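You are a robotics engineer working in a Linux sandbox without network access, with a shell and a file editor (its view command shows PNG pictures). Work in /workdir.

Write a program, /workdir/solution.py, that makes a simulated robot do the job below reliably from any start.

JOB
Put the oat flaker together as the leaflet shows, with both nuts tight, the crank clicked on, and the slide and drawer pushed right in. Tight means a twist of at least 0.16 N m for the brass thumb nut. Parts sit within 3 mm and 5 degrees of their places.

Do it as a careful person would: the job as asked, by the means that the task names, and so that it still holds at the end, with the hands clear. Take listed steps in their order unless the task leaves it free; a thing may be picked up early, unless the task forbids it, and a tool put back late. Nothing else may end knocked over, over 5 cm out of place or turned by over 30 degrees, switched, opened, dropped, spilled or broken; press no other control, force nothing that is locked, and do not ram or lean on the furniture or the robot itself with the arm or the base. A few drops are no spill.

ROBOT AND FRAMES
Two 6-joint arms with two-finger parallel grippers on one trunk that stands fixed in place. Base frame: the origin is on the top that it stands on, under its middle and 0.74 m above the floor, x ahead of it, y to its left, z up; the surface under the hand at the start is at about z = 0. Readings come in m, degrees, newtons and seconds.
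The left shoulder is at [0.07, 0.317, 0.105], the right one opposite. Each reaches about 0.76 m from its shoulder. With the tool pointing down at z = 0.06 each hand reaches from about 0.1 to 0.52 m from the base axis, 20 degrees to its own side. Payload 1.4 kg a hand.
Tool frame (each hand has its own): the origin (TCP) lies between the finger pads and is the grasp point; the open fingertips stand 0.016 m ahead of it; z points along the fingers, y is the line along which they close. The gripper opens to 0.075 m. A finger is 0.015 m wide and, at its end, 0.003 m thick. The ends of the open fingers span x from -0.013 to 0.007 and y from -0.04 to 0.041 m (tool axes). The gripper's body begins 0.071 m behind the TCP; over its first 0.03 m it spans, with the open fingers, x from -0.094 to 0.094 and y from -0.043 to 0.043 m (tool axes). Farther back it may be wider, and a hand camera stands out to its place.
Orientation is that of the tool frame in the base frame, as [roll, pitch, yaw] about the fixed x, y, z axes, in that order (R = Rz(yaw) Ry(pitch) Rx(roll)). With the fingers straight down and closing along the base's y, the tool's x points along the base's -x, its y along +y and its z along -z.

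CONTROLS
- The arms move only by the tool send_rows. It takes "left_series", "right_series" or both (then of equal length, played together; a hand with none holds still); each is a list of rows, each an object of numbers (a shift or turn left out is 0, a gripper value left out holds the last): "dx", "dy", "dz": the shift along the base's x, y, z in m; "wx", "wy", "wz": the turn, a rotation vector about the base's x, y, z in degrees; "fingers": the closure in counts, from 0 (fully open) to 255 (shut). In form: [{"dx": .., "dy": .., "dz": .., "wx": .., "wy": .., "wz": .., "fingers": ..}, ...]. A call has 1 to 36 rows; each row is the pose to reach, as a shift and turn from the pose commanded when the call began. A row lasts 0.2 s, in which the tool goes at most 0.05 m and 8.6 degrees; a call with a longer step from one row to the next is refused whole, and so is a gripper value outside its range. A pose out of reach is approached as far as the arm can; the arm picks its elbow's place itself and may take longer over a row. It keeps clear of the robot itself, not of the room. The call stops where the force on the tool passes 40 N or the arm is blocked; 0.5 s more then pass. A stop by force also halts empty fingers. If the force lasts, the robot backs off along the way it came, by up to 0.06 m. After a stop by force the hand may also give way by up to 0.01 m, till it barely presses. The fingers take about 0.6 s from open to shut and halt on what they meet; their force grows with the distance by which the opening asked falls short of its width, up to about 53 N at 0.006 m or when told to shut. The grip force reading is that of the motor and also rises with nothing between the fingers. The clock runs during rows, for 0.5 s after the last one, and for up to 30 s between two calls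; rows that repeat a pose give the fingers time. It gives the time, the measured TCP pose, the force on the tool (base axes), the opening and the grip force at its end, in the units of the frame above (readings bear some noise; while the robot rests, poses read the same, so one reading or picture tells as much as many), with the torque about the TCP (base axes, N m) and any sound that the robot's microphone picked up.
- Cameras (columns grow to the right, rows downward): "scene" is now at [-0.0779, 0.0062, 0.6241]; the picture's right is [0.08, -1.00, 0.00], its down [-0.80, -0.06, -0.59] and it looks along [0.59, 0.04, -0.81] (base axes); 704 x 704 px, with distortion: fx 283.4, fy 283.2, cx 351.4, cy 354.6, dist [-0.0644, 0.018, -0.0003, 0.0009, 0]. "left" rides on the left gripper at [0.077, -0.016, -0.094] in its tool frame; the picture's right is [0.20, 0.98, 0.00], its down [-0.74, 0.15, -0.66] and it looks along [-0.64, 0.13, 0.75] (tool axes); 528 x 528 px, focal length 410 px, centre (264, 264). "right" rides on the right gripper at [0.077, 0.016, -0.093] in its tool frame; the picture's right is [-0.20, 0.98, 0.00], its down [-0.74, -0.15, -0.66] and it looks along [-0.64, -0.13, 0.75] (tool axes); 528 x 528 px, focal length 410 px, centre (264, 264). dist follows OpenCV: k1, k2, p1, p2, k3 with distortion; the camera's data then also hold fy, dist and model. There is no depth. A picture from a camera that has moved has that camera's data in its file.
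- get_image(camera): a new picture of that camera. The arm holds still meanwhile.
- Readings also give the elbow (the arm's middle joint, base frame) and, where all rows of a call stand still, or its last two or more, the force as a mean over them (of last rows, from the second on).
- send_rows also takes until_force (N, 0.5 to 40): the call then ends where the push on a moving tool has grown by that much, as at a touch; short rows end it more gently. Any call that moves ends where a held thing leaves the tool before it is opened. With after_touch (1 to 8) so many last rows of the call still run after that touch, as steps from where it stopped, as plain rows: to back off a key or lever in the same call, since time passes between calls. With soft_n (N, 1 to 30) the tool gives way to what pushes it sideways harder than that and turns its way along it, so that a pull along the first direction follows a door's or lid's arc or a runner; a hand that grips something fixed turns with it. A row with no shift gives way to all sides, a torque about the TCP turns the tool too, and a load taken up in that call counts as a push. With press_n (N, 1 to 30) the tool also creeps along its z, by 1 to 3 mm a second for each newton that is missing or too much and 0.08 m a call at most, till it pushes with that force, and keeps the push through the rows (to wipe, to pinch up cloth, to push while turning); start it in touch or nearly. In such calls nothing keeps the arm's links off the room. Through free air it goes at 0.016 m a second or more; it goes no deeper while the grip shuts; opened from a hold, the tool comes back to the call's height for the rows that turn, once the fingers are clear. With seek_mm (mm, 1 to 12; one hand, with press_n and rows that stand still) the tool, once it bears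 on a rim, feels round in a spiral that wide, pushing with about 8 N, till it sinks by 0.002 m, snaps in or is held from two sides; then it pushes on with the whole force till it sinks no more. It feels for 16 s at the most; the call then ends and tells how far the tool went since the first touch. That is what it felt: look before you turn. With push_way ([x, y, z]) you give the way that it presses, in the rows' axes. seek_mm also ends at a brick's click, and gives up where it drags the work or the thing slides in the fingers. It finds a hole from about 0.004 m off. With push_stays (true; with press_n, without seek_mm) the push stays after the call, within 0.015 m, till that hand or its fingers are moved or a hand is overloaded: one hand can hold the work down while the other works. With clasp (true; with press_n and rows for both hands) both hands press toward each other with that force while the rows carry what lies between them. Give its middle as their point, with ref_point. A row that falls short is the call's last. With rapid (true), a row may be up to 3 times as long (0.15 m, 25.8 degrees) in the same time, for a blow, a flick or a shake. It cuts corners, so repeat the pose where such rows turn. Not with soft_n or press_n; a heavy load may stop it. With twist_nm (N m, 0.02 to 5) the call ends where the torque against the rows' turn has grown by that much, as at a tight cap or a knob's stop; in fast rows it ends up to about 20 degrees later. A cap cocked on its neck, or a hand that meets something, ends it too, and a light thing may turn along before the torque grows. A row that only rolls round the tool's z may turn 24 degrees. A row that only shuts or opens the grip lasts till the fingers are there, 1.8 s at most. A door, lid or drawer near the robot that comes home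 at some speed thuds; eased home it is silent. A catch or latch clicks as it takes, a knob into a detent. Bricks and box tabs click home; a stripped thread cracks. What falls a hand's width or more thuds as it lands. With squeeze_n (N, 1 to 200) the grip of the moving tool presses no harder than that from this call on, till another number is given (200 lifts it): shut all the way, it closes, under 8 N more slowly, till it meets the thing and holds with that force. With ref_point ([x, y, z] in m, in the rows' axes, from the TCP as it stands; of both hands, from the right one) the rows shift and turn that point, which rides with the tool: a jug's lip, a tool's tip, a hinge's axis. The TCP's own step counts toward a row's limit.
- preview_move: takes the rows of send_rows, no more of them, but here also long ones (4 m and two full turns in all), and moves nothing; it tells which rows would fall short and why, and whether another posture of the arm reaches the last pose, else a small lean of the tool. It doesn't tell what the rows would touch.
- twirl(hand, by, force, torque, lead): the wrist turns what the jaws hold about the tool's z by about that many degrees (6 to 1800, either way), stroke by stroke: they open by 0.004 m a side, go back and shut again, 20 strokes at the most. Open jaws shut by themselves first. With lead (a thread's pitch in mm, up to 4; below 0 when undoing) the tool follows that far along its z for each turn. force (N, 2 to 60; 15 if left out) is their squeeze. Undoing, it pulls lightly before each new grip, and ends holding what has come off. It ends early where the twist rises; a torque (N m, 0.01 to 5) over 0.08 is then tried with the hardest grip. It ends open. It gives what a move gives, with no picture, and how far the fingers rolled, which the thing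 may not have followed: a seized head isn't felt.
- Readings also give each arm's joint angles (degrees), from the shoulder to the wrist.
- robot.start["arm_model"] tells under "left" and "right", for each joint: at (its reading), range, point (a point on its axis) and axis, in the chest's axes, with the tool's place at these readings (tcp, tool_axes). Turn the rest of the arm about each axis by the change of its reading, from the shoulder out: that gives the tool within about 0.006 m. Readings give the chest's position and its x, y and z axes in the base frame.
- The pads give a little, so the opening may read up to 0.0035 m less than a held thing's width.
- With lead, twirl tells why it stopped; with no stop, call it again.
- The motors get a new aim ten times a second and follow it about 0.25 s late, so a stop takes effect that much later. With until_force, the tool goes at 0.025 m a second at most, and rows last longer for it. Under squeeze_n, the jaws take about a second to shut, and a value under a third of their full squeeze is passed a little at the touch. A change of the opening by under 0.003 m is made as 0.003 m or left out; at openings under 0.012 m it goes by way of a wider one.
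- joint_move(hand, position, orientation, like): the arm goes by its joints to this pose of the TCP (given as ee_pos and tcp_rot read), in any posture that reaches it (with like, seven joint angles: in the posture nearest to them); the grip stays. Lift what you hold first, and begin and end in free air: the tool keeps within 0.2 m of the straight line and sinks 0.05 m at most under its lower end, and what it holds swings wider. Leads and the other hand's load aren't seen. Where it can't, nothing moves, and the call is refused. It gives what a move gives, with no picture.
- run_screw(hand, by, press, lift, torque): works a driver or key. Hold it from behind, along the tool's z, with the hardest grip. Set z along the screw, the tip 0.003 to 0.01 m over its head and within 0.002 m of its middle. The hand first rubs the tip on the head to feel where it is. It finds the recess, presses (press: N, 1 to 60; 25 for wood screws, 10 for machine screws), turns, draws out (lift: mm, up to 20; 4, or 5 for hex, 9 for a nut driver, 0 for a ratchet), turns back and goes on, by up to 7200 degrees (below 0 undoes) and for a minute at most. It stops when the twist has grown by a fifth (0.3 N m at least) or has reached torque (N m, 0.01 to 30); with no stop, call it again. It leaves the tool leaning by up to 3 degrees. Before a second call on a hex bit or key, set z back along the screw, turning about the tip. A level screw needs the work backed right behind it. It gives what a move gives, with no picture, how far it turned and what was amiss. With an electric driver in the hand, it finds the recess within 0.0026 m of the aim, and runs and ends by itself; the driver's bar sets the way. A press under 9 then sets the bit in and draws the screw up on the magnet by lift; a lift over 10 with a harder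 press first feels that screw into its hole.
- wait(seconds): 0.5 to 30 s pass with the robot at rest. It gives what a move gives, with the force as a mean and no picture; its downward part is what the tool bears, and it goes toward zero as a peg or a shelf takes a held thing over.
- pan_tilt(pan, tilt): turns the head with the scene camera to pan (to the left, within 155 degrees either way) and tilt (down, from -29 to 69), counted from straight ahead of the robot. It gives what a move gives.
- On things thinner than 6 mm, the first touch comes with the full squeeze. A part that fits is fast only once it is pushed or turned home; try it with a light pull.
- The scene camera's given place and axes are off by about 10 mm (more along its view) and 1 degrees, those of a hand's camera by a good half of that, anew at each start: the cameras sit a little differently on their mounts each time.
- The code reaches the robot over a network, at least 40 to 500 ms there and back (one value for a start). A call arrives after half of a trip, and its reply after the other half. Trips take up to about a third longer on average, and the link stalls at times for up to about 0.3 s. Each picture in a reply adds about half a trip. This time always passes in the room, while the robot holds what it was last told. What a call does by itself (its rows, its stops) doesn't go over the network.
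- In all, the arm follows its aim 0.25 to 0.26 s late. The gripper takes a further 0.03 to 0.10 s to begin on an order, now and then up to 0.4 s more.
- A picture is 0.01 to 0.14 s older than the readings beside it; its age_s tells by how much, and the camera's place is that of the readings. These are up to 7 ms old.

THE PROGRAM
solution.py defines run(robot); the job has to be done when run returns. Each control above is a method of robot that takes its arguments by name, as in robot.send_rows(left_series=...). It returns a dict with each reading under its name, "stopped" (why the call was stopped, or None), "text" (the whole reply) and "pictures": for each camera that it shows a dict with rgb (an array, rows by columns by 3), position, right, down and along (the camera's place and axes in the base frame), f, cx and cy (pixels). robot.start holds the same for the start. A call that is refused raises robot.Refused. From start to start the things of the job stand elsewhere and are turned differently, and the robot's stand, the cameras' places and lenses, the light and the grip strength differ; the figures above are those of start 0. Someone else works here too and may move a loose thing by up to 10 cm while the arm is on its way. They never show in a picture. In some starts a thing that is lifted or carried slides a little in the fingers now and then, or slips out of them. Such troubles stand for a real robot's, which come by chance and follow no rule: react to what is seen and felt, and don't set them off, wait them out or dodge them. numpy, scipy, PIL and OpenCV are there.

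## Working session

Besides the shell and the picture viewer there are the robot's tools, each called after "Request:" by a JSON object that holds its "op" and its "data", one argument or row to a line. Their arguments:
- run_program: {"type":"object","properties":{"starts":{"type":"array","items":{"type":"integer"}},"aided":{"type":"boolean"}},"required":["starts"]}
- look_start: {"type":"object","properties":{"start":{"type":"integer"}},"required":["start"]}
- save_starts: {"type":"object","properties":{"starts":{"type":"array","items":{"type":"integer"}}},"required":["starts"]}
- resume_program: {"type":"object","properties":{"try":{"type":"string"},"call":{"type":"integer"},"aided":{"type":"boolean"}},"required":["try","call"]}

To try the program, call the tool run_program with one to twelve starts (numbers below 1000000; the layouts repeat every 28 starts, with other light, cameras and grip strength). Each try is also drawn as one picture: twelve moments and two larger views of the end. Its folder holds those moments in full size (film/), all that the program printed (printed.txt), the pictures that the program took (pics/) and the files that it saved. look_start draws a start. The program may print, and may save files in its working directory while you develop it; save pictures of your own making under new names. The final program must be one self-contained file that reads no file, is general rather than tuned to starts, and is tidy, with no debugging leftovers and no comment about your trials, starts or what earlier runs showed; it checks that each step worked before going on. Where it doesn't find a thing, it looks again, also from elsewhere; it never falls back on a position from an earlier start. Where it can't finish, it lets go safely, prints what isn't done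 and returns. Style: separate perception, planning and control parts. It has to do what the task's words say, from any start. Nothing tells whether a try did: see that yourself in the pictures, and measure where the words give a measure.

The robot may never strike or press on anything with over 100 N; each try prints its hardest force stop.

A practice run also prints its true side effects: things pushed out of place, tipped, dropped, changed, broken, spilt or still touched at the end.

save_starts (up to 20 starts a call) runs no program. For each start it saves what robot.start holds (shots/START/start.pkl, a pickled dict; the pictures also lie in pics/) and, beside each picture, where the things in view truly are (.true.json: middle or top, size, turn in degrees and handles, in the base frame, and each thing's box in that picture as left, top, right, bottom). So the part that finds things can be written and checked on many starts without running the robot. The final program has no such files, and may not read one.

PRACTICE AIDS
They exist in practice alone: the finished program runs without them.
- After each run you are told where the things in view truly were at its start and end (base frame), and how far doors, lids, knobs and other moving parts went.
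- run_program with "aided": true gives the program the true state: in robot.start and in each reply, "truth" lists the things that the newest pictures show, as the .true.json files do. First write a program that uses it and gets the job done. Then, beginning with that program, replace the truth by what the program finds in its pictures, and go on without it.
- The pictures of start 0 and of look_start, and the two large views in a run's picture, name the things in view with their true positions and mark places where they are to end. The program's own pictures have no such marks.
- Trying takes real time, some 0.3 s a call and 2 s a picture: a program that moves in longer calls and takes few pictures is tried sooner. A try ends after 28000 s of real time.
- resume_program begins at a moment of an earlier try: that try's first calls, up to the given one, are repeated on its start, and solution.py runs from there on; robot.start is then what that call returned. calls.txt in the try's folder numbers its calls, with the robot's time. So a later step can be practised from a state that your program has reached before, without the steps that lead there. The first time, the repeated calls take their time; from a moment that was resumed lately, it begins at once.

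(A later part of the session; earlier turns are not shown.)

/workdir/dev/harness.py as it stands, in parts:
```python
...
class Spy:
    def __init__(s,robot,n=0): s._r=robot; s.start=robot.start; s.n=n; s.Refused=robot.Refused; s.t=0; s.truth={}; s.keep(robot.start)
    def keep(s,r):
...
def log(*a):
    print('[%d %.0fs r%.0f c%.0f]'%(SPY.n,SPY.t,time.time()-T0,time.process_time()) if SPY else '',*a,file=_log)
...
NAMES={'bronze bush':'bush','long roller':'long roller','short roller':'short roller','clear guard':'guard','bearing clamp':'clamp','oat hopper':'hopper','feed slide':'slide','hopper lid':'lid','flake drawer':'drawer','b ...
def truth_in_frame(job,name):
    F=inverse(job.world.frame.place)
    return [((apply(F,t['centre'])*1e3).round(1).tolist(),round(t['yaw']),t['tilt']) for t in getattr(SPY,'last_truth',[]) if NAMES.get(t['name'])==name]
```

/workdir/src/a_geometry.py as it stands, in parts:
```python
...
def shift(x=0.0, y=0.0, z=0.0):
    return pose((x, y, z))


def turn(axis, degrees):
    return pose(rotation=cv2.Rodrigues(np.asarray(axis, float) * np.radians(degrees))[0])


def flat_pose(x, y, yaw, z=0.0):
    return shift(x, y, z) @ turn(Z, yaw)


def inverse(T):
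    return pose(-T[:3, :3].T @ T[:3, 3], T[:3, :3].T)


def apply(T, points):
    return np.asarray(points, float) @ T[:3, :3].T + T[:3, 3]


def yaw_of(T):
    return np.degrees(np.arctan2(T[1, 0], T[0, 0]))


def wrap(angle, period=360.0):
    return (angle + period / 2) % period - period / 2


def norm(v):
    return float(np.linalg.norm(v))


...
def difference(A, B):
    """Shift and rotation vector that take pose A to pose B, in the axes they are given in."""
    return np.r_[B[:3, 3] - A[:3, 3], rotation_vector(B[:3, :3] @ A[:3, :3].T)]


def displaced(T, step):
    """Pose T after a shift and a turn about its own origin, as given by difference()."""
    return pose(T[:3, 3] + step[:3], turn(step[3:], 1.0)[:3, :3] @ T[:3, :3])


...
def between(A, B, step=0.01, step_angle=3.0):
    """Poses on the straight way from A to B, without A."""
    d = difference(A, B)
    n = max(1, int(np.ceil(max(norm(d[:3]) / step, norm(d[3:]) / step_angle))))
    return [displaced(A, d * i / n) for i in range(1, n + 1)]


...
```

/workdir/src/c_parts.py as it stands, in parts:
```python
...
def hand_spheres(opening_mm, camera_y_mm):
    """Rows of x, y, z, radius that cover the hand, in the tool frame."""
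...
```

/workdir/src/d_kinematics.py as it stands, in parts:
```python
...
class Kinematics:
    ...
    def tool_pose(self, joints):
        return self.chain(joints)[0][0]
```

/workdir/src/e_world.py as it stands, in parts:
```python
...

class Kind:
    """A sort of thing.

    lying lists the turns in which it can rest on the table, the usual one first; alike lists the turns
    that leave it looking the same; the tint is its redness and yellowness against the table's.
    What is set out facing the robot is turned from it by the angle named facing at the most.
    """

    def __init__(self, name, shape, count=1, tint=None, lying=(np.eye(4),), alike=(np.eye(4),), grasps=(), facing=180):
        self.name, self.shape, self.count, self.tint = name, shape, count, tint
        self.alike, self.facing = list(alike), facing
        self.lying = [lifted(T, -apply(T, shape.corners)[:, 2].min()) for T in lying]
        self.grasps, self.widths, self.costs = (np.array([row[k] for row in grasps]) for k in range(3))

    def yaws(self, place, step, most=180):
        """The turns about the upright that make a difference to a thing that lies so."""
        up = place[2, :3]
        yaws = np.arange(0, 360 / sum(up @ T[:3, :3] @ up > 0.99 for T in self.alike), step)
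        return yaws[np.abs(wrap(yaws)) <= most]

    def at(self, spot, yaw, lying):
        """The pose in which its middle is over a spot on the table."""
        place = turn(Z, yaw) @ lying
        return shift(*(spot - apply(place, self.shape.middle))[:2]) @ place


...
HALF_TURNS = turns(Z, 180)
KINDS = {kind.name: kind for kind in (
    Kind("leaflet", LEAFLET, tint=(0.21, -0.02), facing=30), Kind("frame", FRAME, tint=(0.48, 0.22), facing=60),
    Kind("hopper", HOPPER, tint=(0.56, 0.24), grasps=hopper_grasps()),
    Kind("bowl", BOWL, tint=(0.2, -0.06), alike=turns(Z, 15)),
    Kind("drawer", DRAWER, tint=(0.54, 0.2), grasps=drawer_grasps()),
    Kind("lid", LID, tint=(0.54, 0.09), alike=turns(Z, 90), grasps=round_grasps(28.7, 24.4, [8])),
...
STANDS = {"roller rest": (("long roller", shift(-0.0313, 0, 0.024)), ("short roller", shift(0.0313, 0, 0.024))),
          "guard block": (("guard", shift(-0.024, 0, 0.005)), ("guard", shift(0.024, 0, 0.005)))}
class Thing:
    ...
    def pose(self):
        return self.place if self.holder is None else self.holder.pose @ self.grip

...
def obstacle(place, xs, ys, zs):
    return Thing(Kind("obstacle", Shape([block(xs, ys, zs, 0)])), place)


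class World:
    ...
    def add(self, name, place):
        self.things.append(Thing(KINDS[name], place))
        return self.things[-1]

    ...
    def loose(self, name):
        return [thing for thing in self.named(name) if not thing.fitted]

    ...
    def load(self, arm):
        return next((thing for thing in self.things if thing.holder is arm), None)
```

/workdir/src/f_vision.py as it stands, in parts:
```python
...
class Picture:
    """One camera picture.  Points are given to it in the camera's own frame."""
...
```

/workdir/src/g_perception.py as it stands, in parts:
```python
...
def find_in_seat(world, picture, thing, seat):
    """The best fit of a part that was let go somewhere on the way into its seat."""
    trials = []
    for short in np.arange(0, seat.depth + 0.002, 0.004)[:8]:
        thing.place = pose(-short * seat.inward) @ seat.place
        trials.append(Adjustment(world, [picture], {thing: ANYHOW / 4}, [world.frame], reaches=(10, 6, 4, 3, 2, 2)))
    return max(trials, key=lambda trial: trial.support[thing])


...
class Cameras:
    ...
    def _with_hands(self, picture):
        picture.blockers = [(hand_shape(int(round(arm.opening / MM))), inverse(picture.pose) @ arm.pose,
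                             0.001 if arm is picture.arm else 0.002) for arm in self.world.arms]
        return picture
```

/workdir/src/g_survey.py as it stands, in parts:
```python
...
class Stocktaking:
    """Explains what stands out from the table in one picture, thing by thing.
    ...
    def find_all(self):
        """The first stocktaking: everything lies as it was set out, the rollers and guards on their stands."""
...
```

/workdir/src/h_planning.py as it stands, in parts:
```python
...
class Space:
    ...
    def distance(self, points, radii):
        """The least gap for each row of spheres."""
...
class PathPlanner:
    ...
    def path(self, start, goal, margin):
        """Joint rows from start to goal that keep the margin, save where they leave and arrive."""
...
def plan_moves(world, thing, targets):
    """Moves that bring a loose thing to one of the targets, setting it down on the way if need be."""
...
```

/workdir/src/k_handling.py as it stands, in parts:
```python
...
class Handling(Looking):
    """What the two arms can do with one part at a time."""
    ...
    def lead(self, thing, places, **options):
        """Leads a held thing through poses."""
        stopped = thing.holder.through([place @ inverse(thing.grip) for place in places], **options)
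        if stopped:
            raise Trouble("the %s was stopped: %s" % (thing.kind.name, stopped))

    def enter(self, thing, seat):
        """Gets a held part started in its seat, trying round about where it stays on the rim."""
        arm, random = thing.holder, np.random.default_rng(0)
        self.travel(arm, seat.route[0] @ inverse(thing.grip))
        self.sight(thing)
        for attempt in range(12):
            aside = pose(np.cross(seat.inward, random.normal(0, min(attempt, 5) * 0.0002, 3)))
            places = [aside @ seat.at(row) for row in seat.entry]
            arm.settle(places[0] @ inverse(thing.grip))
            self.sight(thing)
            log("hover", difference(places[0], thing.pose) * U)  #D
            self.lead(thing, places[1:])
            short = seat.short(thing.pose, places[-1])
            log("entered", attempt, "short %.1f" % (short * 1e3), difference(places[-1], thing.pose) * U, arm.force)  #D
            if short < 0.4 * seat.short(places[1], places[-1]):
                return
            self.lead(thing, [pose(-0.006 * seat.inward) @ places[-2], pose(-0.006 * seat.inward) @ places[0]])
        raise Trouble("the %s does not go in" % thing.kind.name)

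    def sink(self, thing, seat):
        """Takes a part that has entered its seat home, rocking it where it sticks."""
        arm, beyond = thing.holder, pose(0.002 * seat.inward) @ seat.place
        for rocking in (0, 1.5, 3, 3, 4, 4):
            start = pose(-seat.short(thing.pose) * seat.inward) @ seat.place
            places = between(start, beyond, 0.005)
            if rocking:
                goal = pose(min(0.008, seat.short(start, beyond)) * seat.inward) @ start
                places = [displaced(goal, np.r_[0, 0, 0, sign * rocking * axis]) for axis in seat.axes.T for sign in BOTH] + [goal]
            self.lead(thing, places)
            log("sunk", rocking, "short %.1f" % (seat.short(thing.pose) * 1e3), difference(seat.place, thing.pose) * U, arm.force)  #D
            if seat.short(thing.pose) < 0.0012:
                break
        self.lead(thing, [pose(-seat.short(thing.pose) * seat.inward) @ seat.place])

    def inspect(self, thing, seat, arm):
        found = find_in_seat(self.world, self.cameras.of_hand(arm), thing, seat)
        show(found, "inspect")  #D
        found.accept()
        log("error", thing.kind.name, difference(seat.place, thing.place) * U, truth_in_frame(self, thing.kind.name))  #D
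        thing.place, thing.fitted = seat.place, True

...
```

```bash
cd /workdir && sed -i "s/s.t=0; s.truth={};/s.t=0; s.last_truth=[];/" dev/harness.py && cat > src/h_seats.py <<'E'
# =====================================================================================
# Planning: the places of the parts in the flaker, and the ways into them
# =====================================================================================

AXLE_HEIGHT, CLAMP_TOP, GUARD_TOP = SLOT_FLOOR + 9.6, CHEEK_TOP + 17, GROOVE_FLOOR + 60


class Seat(Stop):
    """The place of a part, given in millimetres in the axes of what takes it, and the way into it.

    The part goes in by the depth along inward.  The entry lists shifts, and turns about its leading edge,
    from the pose in which that edge is at the mouth: the first hovers over it and the last is well in.
    The hand lets go where the part is still out by so much; the rest is a push.
    """

    def __init__(self, base, origin, alike, inward, depth, edge, entry, out=0, way=(0, 0, 30), gap=3):
        self.axes, self.edge = base[:3, :3], apply(base, np.add(origin, edge) * MM)
        self.inward, self.depth, self.entry = self.axes @ inward, depth * MM, np.array(entry, float)
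        self.home = base @ pose(np.array(origin) * MM) @ alike
        route = [pose(-0.012 * self.inward) @ self.at(self.entry[0]), self.at(self.entry[2]), self.at(self.entry[-1])]
        super().__init__(self.out_by(out * MM), self.axes @ way * MM, gap * MM, route)

    def out_by(self, length):
        return pose(-length * self.inward) @ self.home

    def at(self, row):
        moved = self.edge + self.axes @ row[:3] * MM - self.depth * self.inward
        return pose(moved) @ turn(self.axes @ row[3:], 1.0) @ pose(-self.edge) @ self.home

    def out(self, place):
        """How far the leading edge of a part in this pose still has to go."""
        return (self.edge - apply(place @ inverse(self.home), self.edge)) @ self.inward


def slot_entry(inward, side, tilt, offset, weave):
    """Dips one edge into a slot, sweeps it to the wall on that side, weaves along it and sets the part straight."""
    rows = [(-offset, -4, 0, 1), (-offset, 0, 0, 1), (-offset, 2.6, 0, 1), (-offset / 2, 2.8, 0, 1), (0.5, 3, 0, 1),
            (3.5, 3.2, 0, 1), (4, 3.4, 0.6, 1), (4, 3.6, 1, 1), (4, 3.8, 0, 1), (4, 4, -1, 0.9), (4, 5, 0, 0.7),
            (4, 6.5, 0.4, 0.5), (3, 8.5, -0.3, 0.3), (2, 10.5, 0, 0.15)]
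    across = np.cross(side, inward)
    return [np.r_[side * sweep + inward * into + across * weave * off, across * tilt * part] for sweep, into, off, part in rows]


def corner_entry(inward, sides, tilts, offsets, deep):
    """Dips one corner in, sweeps it into the corner of the hole, and takes out the second tilt, then the first."""
    rows = [(-1, -1, -4, 1, 1), (-1, -1, 0, 1, 1), (-1, -1, 2.5, 1, 1), (0, 0, 3, 1, 1), (3, 3, 3.3, 1, 1),
            (4, 4, 3.6, 1, 0.65), (4, 4, 3.8, 1, 0.3), (4, 3, 4, 1, -0.1), (4, 2, 4.5, 0.8, -0.2), (4, 0, 5.5, 0.6, 0),
            (3, -1, 7, 0.4, 0), (2, 1, 9, 0.2, 0), (1, 0, 12, 0.05, 0), (0, 0, 15, 0, 0)]
    rows, sides = np.array(rows), np.array(sides)
    sweeps = np.where(np.arange(len(rows))[:, None] < 3, -np.array(offsets), rows[:, :2])
    return np.c_[sweeps @ sides + np.outer(np.minimum(rows[:, 2], deep), inward), rows[:, 3:] * tilts @ np.cross(sides, inward)]


def peg_entry(inward, side, tilt, deep):
    """Hooks the low rim of a hole over a peg, draws it against the peg from that side and sets the part straight."""
    rows = [(1.5, -4, 1), (1.5, -1, 1), (1.5, 1, 1), (1, 2.2, 1), (-1.5, 2.6, 1), (-4, 3, 1), (-5, 3.5, 0.8),
            (-4, 4.5, 0.5), (-2, 0.7 * deep, 0.25), (0, deep, 0)]
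    return [np.r_[side * sweep + inward * into, np.cross(side, inward) * tilt * part] for sweep, into, part in rows]


def straight_entry(inward, deep):
    return [np.r_[inward * into, 0, 0, 0] for into in (-4, 0, deep / 3, 2 * deep / 3, deep)]


def bush_seats(frame, end, side):
    return [Seat(frame, (end * SLOT_X, side * STUD_Y, SLOT_FLOOR), alike, -Z, CHEEK_TOP - SLOT_FLOOR, 8 * end * X,
                 slot_entry(-Z, end * X, 18, 4.5, 5)) for alike in HALF_TURNS]


def roller_seats(frame, end, name):
    return [Seat(frame, (end * SLOT_X, 0, AXLE_HEIGHT), alike, -Z, 17, -4 * Z, straight_entry(-Z, 11), gap=2)
            for alike in KINDS[name].alike]


def guard_seats(frame, end):
    return [Seat(frame, (end * GROOVE_X, 0, GROOVE_FLOOR), alike, -Z, CHEEK_TOP - GROOVE_FLOOR, (-1.9, 43.5 * side, 0),
                 corner_entry(-Z, (-X, side * Y), (24, 6), (1.9, 1.8), 15), gap=2) for alike in HALF_TURNS for side in BOTH]


def clamp_seats(frame, side):
    return [Seat(frame, (0, side * STUD_Y, CHEEK_TOP), alike, -Z, STUD_TOP - CHEEK_TOP, (0, 0, 0), peg_entry(-Z, -X, 12, 9))
            for alike in HALF_TURNS]


def nut_seats(frame, side):
    return [Seat(frame, (0, side * STUD_Y, CLAMP_TOP), alike, -Z, STUD_TOP - CLAMP_TOP, (0, 0, 0), peg_entry(-Z, -X, 12, 7))
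            for alike in KINDS["nut"].alike]


def crank_seats(frame):
    return [Seat(frame, (-SLOT_X, -80, AXLE_HEIGHT), np.eye(4), Y, 12, (0, 0, 0), peg_entry(Y, side, 10, 8), way=(-25, -8, 0))
            for side in (X, -X)]


def hopper_seats(frame):
    return [Seat(frame, (0, 0, GUARD_TOP), np.eye(4), -Z, 5, (-35.5, 0, -5), corner_entry(-Z, (-X, Y), (6, 0), (3.5, 0), 6.5))]


def slide_seats(hopper):
    return [Seat(hopper, (-40, 0, 19.6), np.eye(4), X, 78, (78, 25.5 * side, 3.5 * (level > 0)),
                 corner_entry(X, (level * Z, side * Y), (15, 8), (1.8, 3), 15), out=35, way=(-15, 0, 20))
            for side in BOTH for level in BOTH]


def drawer_seats(frame):
    return [Seat(frame, (-CHEEK_END, 0, BASE_TOP + 1.5), np.eye(4), X, 91.2, (91.2, 38.3 * side, 0),
                 np.array(slot_entry(X, side * Y, 8, 5, 0)) * [2, 1, 1, 1, 1, 1] + [0, 0, 2, 0, 0, 0], out=45)
            for side in BOTH]


def lid_seats(hopper):
    return [Seat(hopper, (0, 0, 107), alike, -Z, 5, (-53, 53 * side, -5), corner_entry(-Z, (-X, side * Y), (5, 4), (2.5, 2.5), 6.5),
                 way=(-15, 0, 15)) for alike in KINDS["lid"].alike for side in BOTH]
E
python - <<'E'
p='/workdir/src/k_handling.py'; s=open(p).read()
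s=s.replace("short = seat.short(thing.pose, places[-1])","short = seat.out(thing.pose) - seat.out(places[-1])")
s=s.replace("if short < 0.4 * seat.short(places[1], places[-1]):","if short < 0.4 * (seat.depth - seat.out(places[-1])):")
a=s.index("    def sink("); b=s.index("    def inspect(")
s=s[:a]+'''    def sink(self, thing, seat):
        """Takes a part that has entered its seat as far as the hand goes along, rocking it where it sticks."""
        goal = seat.out(seat.place)
        self.lead(thing, between(seat.out_by(seat.out(thing.pose)), seat.out_by(goal - 0.002), 0.005))
        for rocking in (1.5, 3, 3, 4, 4, 4):
            log("sunk", rocking, "short %.1f" % ((seat.out(thing.pose) - goal) * 1e3), difference(seat.place, thing.pose) * U, thing.holder.force)  #D
            if seat.out(thing.pose) < goal + 0.0012:
                break
            deeper = seat.out_by(max(goal - 0.002, seat.out(thing.pose) - 0.008))
            self.lead(thing, [displaced(deeper, np.r_[0, 0, 0, sign * rocking * axis]) for axis in seat.axes.T for sign in BOTH]
                      + between(deeper, seat.out_by(max(goal - 0.002, seat.out(deeper) - 0.005)), 0.005))
        self.lead(thing, [seat.out_by(seat.out(thing.pose))])

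'''+s[b:]
s=s.replace('difference(seat.place, thing.place) * U, truth_in_frame(self, thing.kind.name))','difference(seat.home, thing.place) * U)').replace("thing.place, thing.fitted = seat.place, True","thing.place, thing.fitted = seat.home, True")
open(p,'w').write(s)
p='/workdir/src/g_perception.py'; s=open(p).read()
s=s.replace("thing.place = pose(-short * seat.inward) @ seat.place","thing.place = seat.out_by(short)")
open(p,'w').write(s)
p='/workdir/src/e_world.py'; s=open(p).read()
s=s.replace('''        self.grasps, self.widths, self.costs = (np.array([row[k] for row in grasps]) for k in range(3))
''','''        grasps = [row for row in grasps if fingers_fit(shape, *row[:2])]
        self.grasps, self.widths, self.costs = (np.array([row[k] for row in grasps]) for k in range(3))
''').replace('''class Kind:''','''def fingers_fit(shape, grasp, width):
    spheres = hand_spheres(int(width / MM) + 5, 0)
    return (shape.distance(apply(grasp, spheres[:, :3])) > spheres[:, 3]).all()


class Kind:''')
open(p,'w').write(s)
E
cat > dev/feas.py <<'E'
"""feas.py steps [starts]: plans every move offline from the true layout"""
import os; os.chdir('/tmp')
exec(open('/workdir/dev/harness.py').read())
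class R: pass
FR=pickle.load(open('/workdir/dev/frames.pkl','rb'))
def layout(st):
    f=f'/workdir/dev/cache/lay{st}.pkl'; rb=R(); rb.start=pickle.load(open(f'/workdir/shots/{st}/start.pkl','rb')); s=Handling(rb); w=s.world
    if not os.path.exists(f):
        Stocktaking(w,s.cameras._with_hands(Picture(rb.start['pictures']['scene']))).find_all(); L=[(t.kind.name,t.place) for t in w.things if t.kind.name in ('leaflet','bowl')]
        seen=[]
        for j in glob.glob(f'/workdir/shots/{st}/pics/*.true.json'):
            seen+=[t for t in json.load(open(j))['things'] if t['name'] in NAMES and not any(t['centre']==u['centre'] for u in seen)]
        for t in seen:
            k=KINDS[NAMES[t['name']]]; yaw=t['yaw']+90 if 'roller' not in k.name and k.name!='crank' else wrap(t['yaw'],180) if 'roller' in k.name else wrap(t['yaw'],90)
            T=k.at(np.array(t['centre']),yaw,k.lying[0]); T[2,3]+=t['centre'][2]-apply(T,k.shape.middle)[2]; L.append((k.name,T))
            for stand,mem in STANDS.items():
                if k.name==mem[0][0] and stand not in dict(L):
                    o=[u for u in seen if NAMES[u['name']]==mem[1][0] and u is not t]
                    if o: L.append((stand,flat_pose(*(np.add(t['centre'],o[0]['centre'])/2)[:2],yaw)))
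        os.makedirs('/workdir/dev/cache',exist_ok=True); pickle.dump(L,open(f,'wb')); return layout(st)
    for n,T in pickle.load(open(f,'rb')): w.add(n,T)
    w.frame=w.add('frame',flat_pose(*FR[st][:2,3],yaw_of(FR[st]))); w.things.append(obstacle(shift(.74),(40,100),(-900,900),(0,900)))
    for a,sg in zip(s.arms,BOTH): a.read_pose=a.nominal.tool_pose(np.array(ASIDE)*[sg,1,1,1,1,1]); a.aim=a.joints
    return s
def steps(F):
    H=F@shift(z=GUARD_TOP*MM)
    return [('bush',bush_seats(F,e,d)) for e in BOTH for d in BOTH]+[(n,roller_seats(F,e,n)) for n,e in (('short roller',1),('long roller',-1))]+[('guard',guard_seats(F,e)) for e in BOTH]+[('clamp',clamp_seats(F,e)) for e in BOTH]+[('nut',nut_seats(F,e)) for e in BOTH]+[('crank',crank_seats(F)),('hopper',hopper_seats(F)),('slide',slide_seats(H)),('drawer',drawer_seats(F)),('lid',lid_seats(H))]
if __name__=='__main__':
  sel=sys.argv[1].split(','); V=len(sys.argv)>2
  for st in map(int,sys.argv[2].split(',')) if V else range(28):
    s=layout(st); w=s.world; out=[]; t0=time.time()
    for name,seats in steps(w.frame.place):
        th=min(w.loose(name),key=lambda t:norm(t.middle-w.frame.middle)) if w.loose(name) else None
        if sel==['all'] or name.split()[-1] in sel:
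            ms=plan_moves(w,th,seats) if th else None
            out.append(name[:2]+':'+('?' if th is None else 'XX' if ms is None else ''.join(m.arm.side[0] for m in ms)))
            if V and ms: print('  ',name,[(m.arm.side,((m.source.place@th.kind.grasps[m.grasp])[:3,2]).round(1).tolist(),((m.target.place@th.kind.grasps[m.grasp])[:3,2]).round(1).tolist()) for m in ms])
        th=th or w.add(name,seats[0].home); th.place,th.fitted=seats[0].home,True
    print(st,'y%+.2f'%w.frame.place[1,3],' '.join(out),'%.0fs'%(time.time()-t0),flush=True)
E
cd /tmp && time python -c "
exec(open('/workdir/dev/harness.py').read()); print({k.name:len(k.grasps) for k in KINDS.values()})"; cd /workdir; time timeout 560 python dev/feas.py all
```

```text
{'leaflet': 0, 'frame': 0, 'hopper': 80, 'bowl': 0, 'drawer': 74, 'lid': 296, 'roller rest': 0, 'guard block': 0, 'long roller': 720, 'short roller': 720, 'guard': 52, 'slide': 24, 'clamp': 144, 'crank': 34, 'nut': 312, 'bush': 216}
0 y+0.04 bu:ll bu:r bu:l bu:l sh:l lo:l gu:l gu:l cl:l cl:l nu:l nu:r cr:? ho:l sl:rl dr:XX li:r 4s
1 y+0.07 bu:l bu:l bu:XX bu:r sh:l lo:l gu:l gu:l cl:l cl:? nu:l nu:l cr:XX ho:r sl:r dr:XX li:r 4s
2 y-0.04 bu:l bu:lr bu:l bu:l sh:l lo:l gu:r gu:r cl:l cl:l nu:l nu:r cr:? ho:rl sl:r dr:XX li:r 4s
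3 y+0.00 bu:l bu:r bu:l bu:l sh:l lo:l gu:l gu:l cl:l cl:l nu:l nu:r cr:? ho:r sl:rl dr:XX li:r 5s
4 y+0.11 bu:ll bu:l bu:l bu:l sh:l lo:l gu:l gu:l cl:l cl:l nu:l nu:l cr:? ho:rl sl:rl dr:XX li:r 5s
5 y-0.00 bu:l bu:r bu:l bu:lr sh:l lo:l gu:l gu:l cl:r cl:l nu:l nu:r cr:? ho:rl sl:r dr:XX li:r 5s
6 y+0.01 bu:l bu:r bu:l bu:l sh:XX lo:l gu:l gu:l cl:l cl:? nu:l nu:r cr:XX ho:l sl:r dr:XX li:r 6s
7 y-0.10 bu:r bu:rr bu:r bu:r sh:l lo:r gu:l gu:l cl:r cl:lr nu:r nu:r cr:? ho:r sl:r dr:XX li:r 5s
8 y-0.00 bu:ll bu:r bu:l bu:l sh:l lo:l gu:l gu:l cl:l cl:? nu:l nu:r cr:XX ho:r sl:r dr:XX li:r 5s
9 y+0.09 bu:rl bu:l bu:ll bu:? sh:l lo:l gu:l gu:l cl:l cl:l nu:l nu:l cr:XX ho:lr sl:rl dr:XX li:r 6s
10 y-0.00 bu:XX bu:r bu:l bu:l sh:l lo:l gu:l gu:l cl:l cl:? nu:l nu:r cr:XX ho:r sl:r dr:XX li:r 5s
11 y-0.09 bu:rr bu:r bu:r bu:lr sh:l lo:l gu:r gu:l cl:l cl:lr nu:r nu:r cr:? ho:r sl:rr dr:XX li:r 6s
12 y-0.10 bu:r bu:r bu:r bu:r sh:l lo:l gu:l gu:l cl:lr cl:lr nu:r nu:? cr:XX ho:r sl:rr dr:XX li:r 4s
13 y-0.11 bu:rr bu:r bu:l bu:lr sh:l lo:l gu:r gu:r cl:l cl:lr nu:r nu:r cr:? ho:r sl:rr dr:XX li:r 7s
14 y+0.01 bu:l bu:r bu:l bu:l sh:l lo:l gu:l gu:l cl:l cl:l nu:l nu:r cr:? ho:r sl:r dr:XX li:r 4s
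15 y-0.00 bu:rl bu:lr bu:r bu:? sh:l lo:l gu:l gu:l cl:l cl:? nu:l nu:r cr:XX ho:r sl:r dr:XX li:r 5s
16 y+0.01 bu:ll bu:lr bu:r bu:l sh:l lo:l gu:l gu:l cl:l cl:? nu:l nu:r cr:XX ho:r sl:r dr:XX li:r 5s
17 y+0.01 bu:l bu:lr bu:l bu:l sh:l lo:l gu:l gu:l cl:l cl:l nu:l nu:r cr:? ho:rl sl:r dr:XX li:r 4s
18 y-0.10 bu:lr bu:lr bu:l bu:lr sh:l lo:l gu:r gu:r cl:l cl:l nu:r nu:r cr:? ho:r sl:rr dr:XX li:r 6s
19 y+0.00 bu:l bu:r bu:l bu:? sh:l lo:l gu:l gu:l cl:XX cl:l nu:l nu:r cr:XX ho:r sl:rl dr:XX li:r 4s
20 y-0.06 bu:r bu:r bu:ll bu:r sh:l lo:l gu:l gu:l cl:l cl:l nu:l nu:r cr:? ho:r sl:r dr:XX li:r 5s
21 y-0.00 bu:rl bu:r bu:l bu:? sh:l lo:l gu:l gu:l cl:l cl:l nu:l nu:r cr:XX ho:r sl:r dr:XX li:r 4s
22 y+0.00 bu:l bu:r bu:l bu:l sh:l lo:l gu:l gu:l cl:l cl:? nu:l nu:r cr:XX ho:r sl:rl dr:XX li:r 4s
23 y+0.05 bu:l bu:l bu:? bu:? sh:l lo:l gu:l gu:l cl:? cl:? nu:l nu:l cr:XX ho:r sl:r dr:XX li:r 5s
24 y+0.11 bu:ll bu:l bu:l bu:ll sh:l lo:l gu:l gu:l cl:l cl:? nu:l nu:l cr:XX ho:ll sl:rl dr:XX li:r 5s
25 y+0.05 bu:ll bu:r bu:l bu:? sh:l lo:l gu:l gu:l cl:l cl:l nu:l nu:l cr:XX ho:rl sl:rl dr:XX li:r 5s
26 y+0.01 bu:l bu:rr bu:l bu:l sh:l lo:l gu:l gu:l cl:l cl:l nu:l nu:r cr:? ho:r sl:r dr:XX li:r 4s
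27 y-0.09 bu:r bu:lr bu:l bu:lr sh:l lo:l gu:r gu:l cl:l cl:lr nu:r nu:r cr:? ho:r sl:rr dr:XX li:r 6s
real	0m1.282s
user	0m1.213s
sys	0m0.060s

real	5m48.205s
user	5m41.860s
sys	0m1.175s
```

```bash
cd /workdir && wc -l src/*.py dev/*.py
```

```text
    90 src/a_geometry.py
   127 src/b_shapes.py
   141 src/c_parts.py
    81 src/d_kinematics.py
   161 src/e_world.py
   233 src/f_vision.py
   234 src/g_perception.py
   166 src/g_survey.py
   298 src/h_planning.py
   113 src/h_seats.py
   125 src/i_control.py
   175 src/j_skills.py
   131 src/k_handling.py
    31 dev/basic.py
    29 dev/calrun.py
    16 dev/crop.py
    18 dev/exp1.py
    40 dev/exp2.py
    10 dev/exp3.py
    39 dev/feas.py
    91 dev/fitlab.py
    63 dev/harness.py
    22 dev/inv.py
    42 dev/kin.py
    62 dev/lab.py
    10 dev/lag.py
     8 dev/logs.py
    16 dev/main1.py
    14 dev/ov.py
    45 dev/scale.py
    23 dev/scale2.py
    22 dev/seg.py
    14 dev/sheet.py
    40 dev/survey.py
     9 dev/tri.py
  2739 total
```

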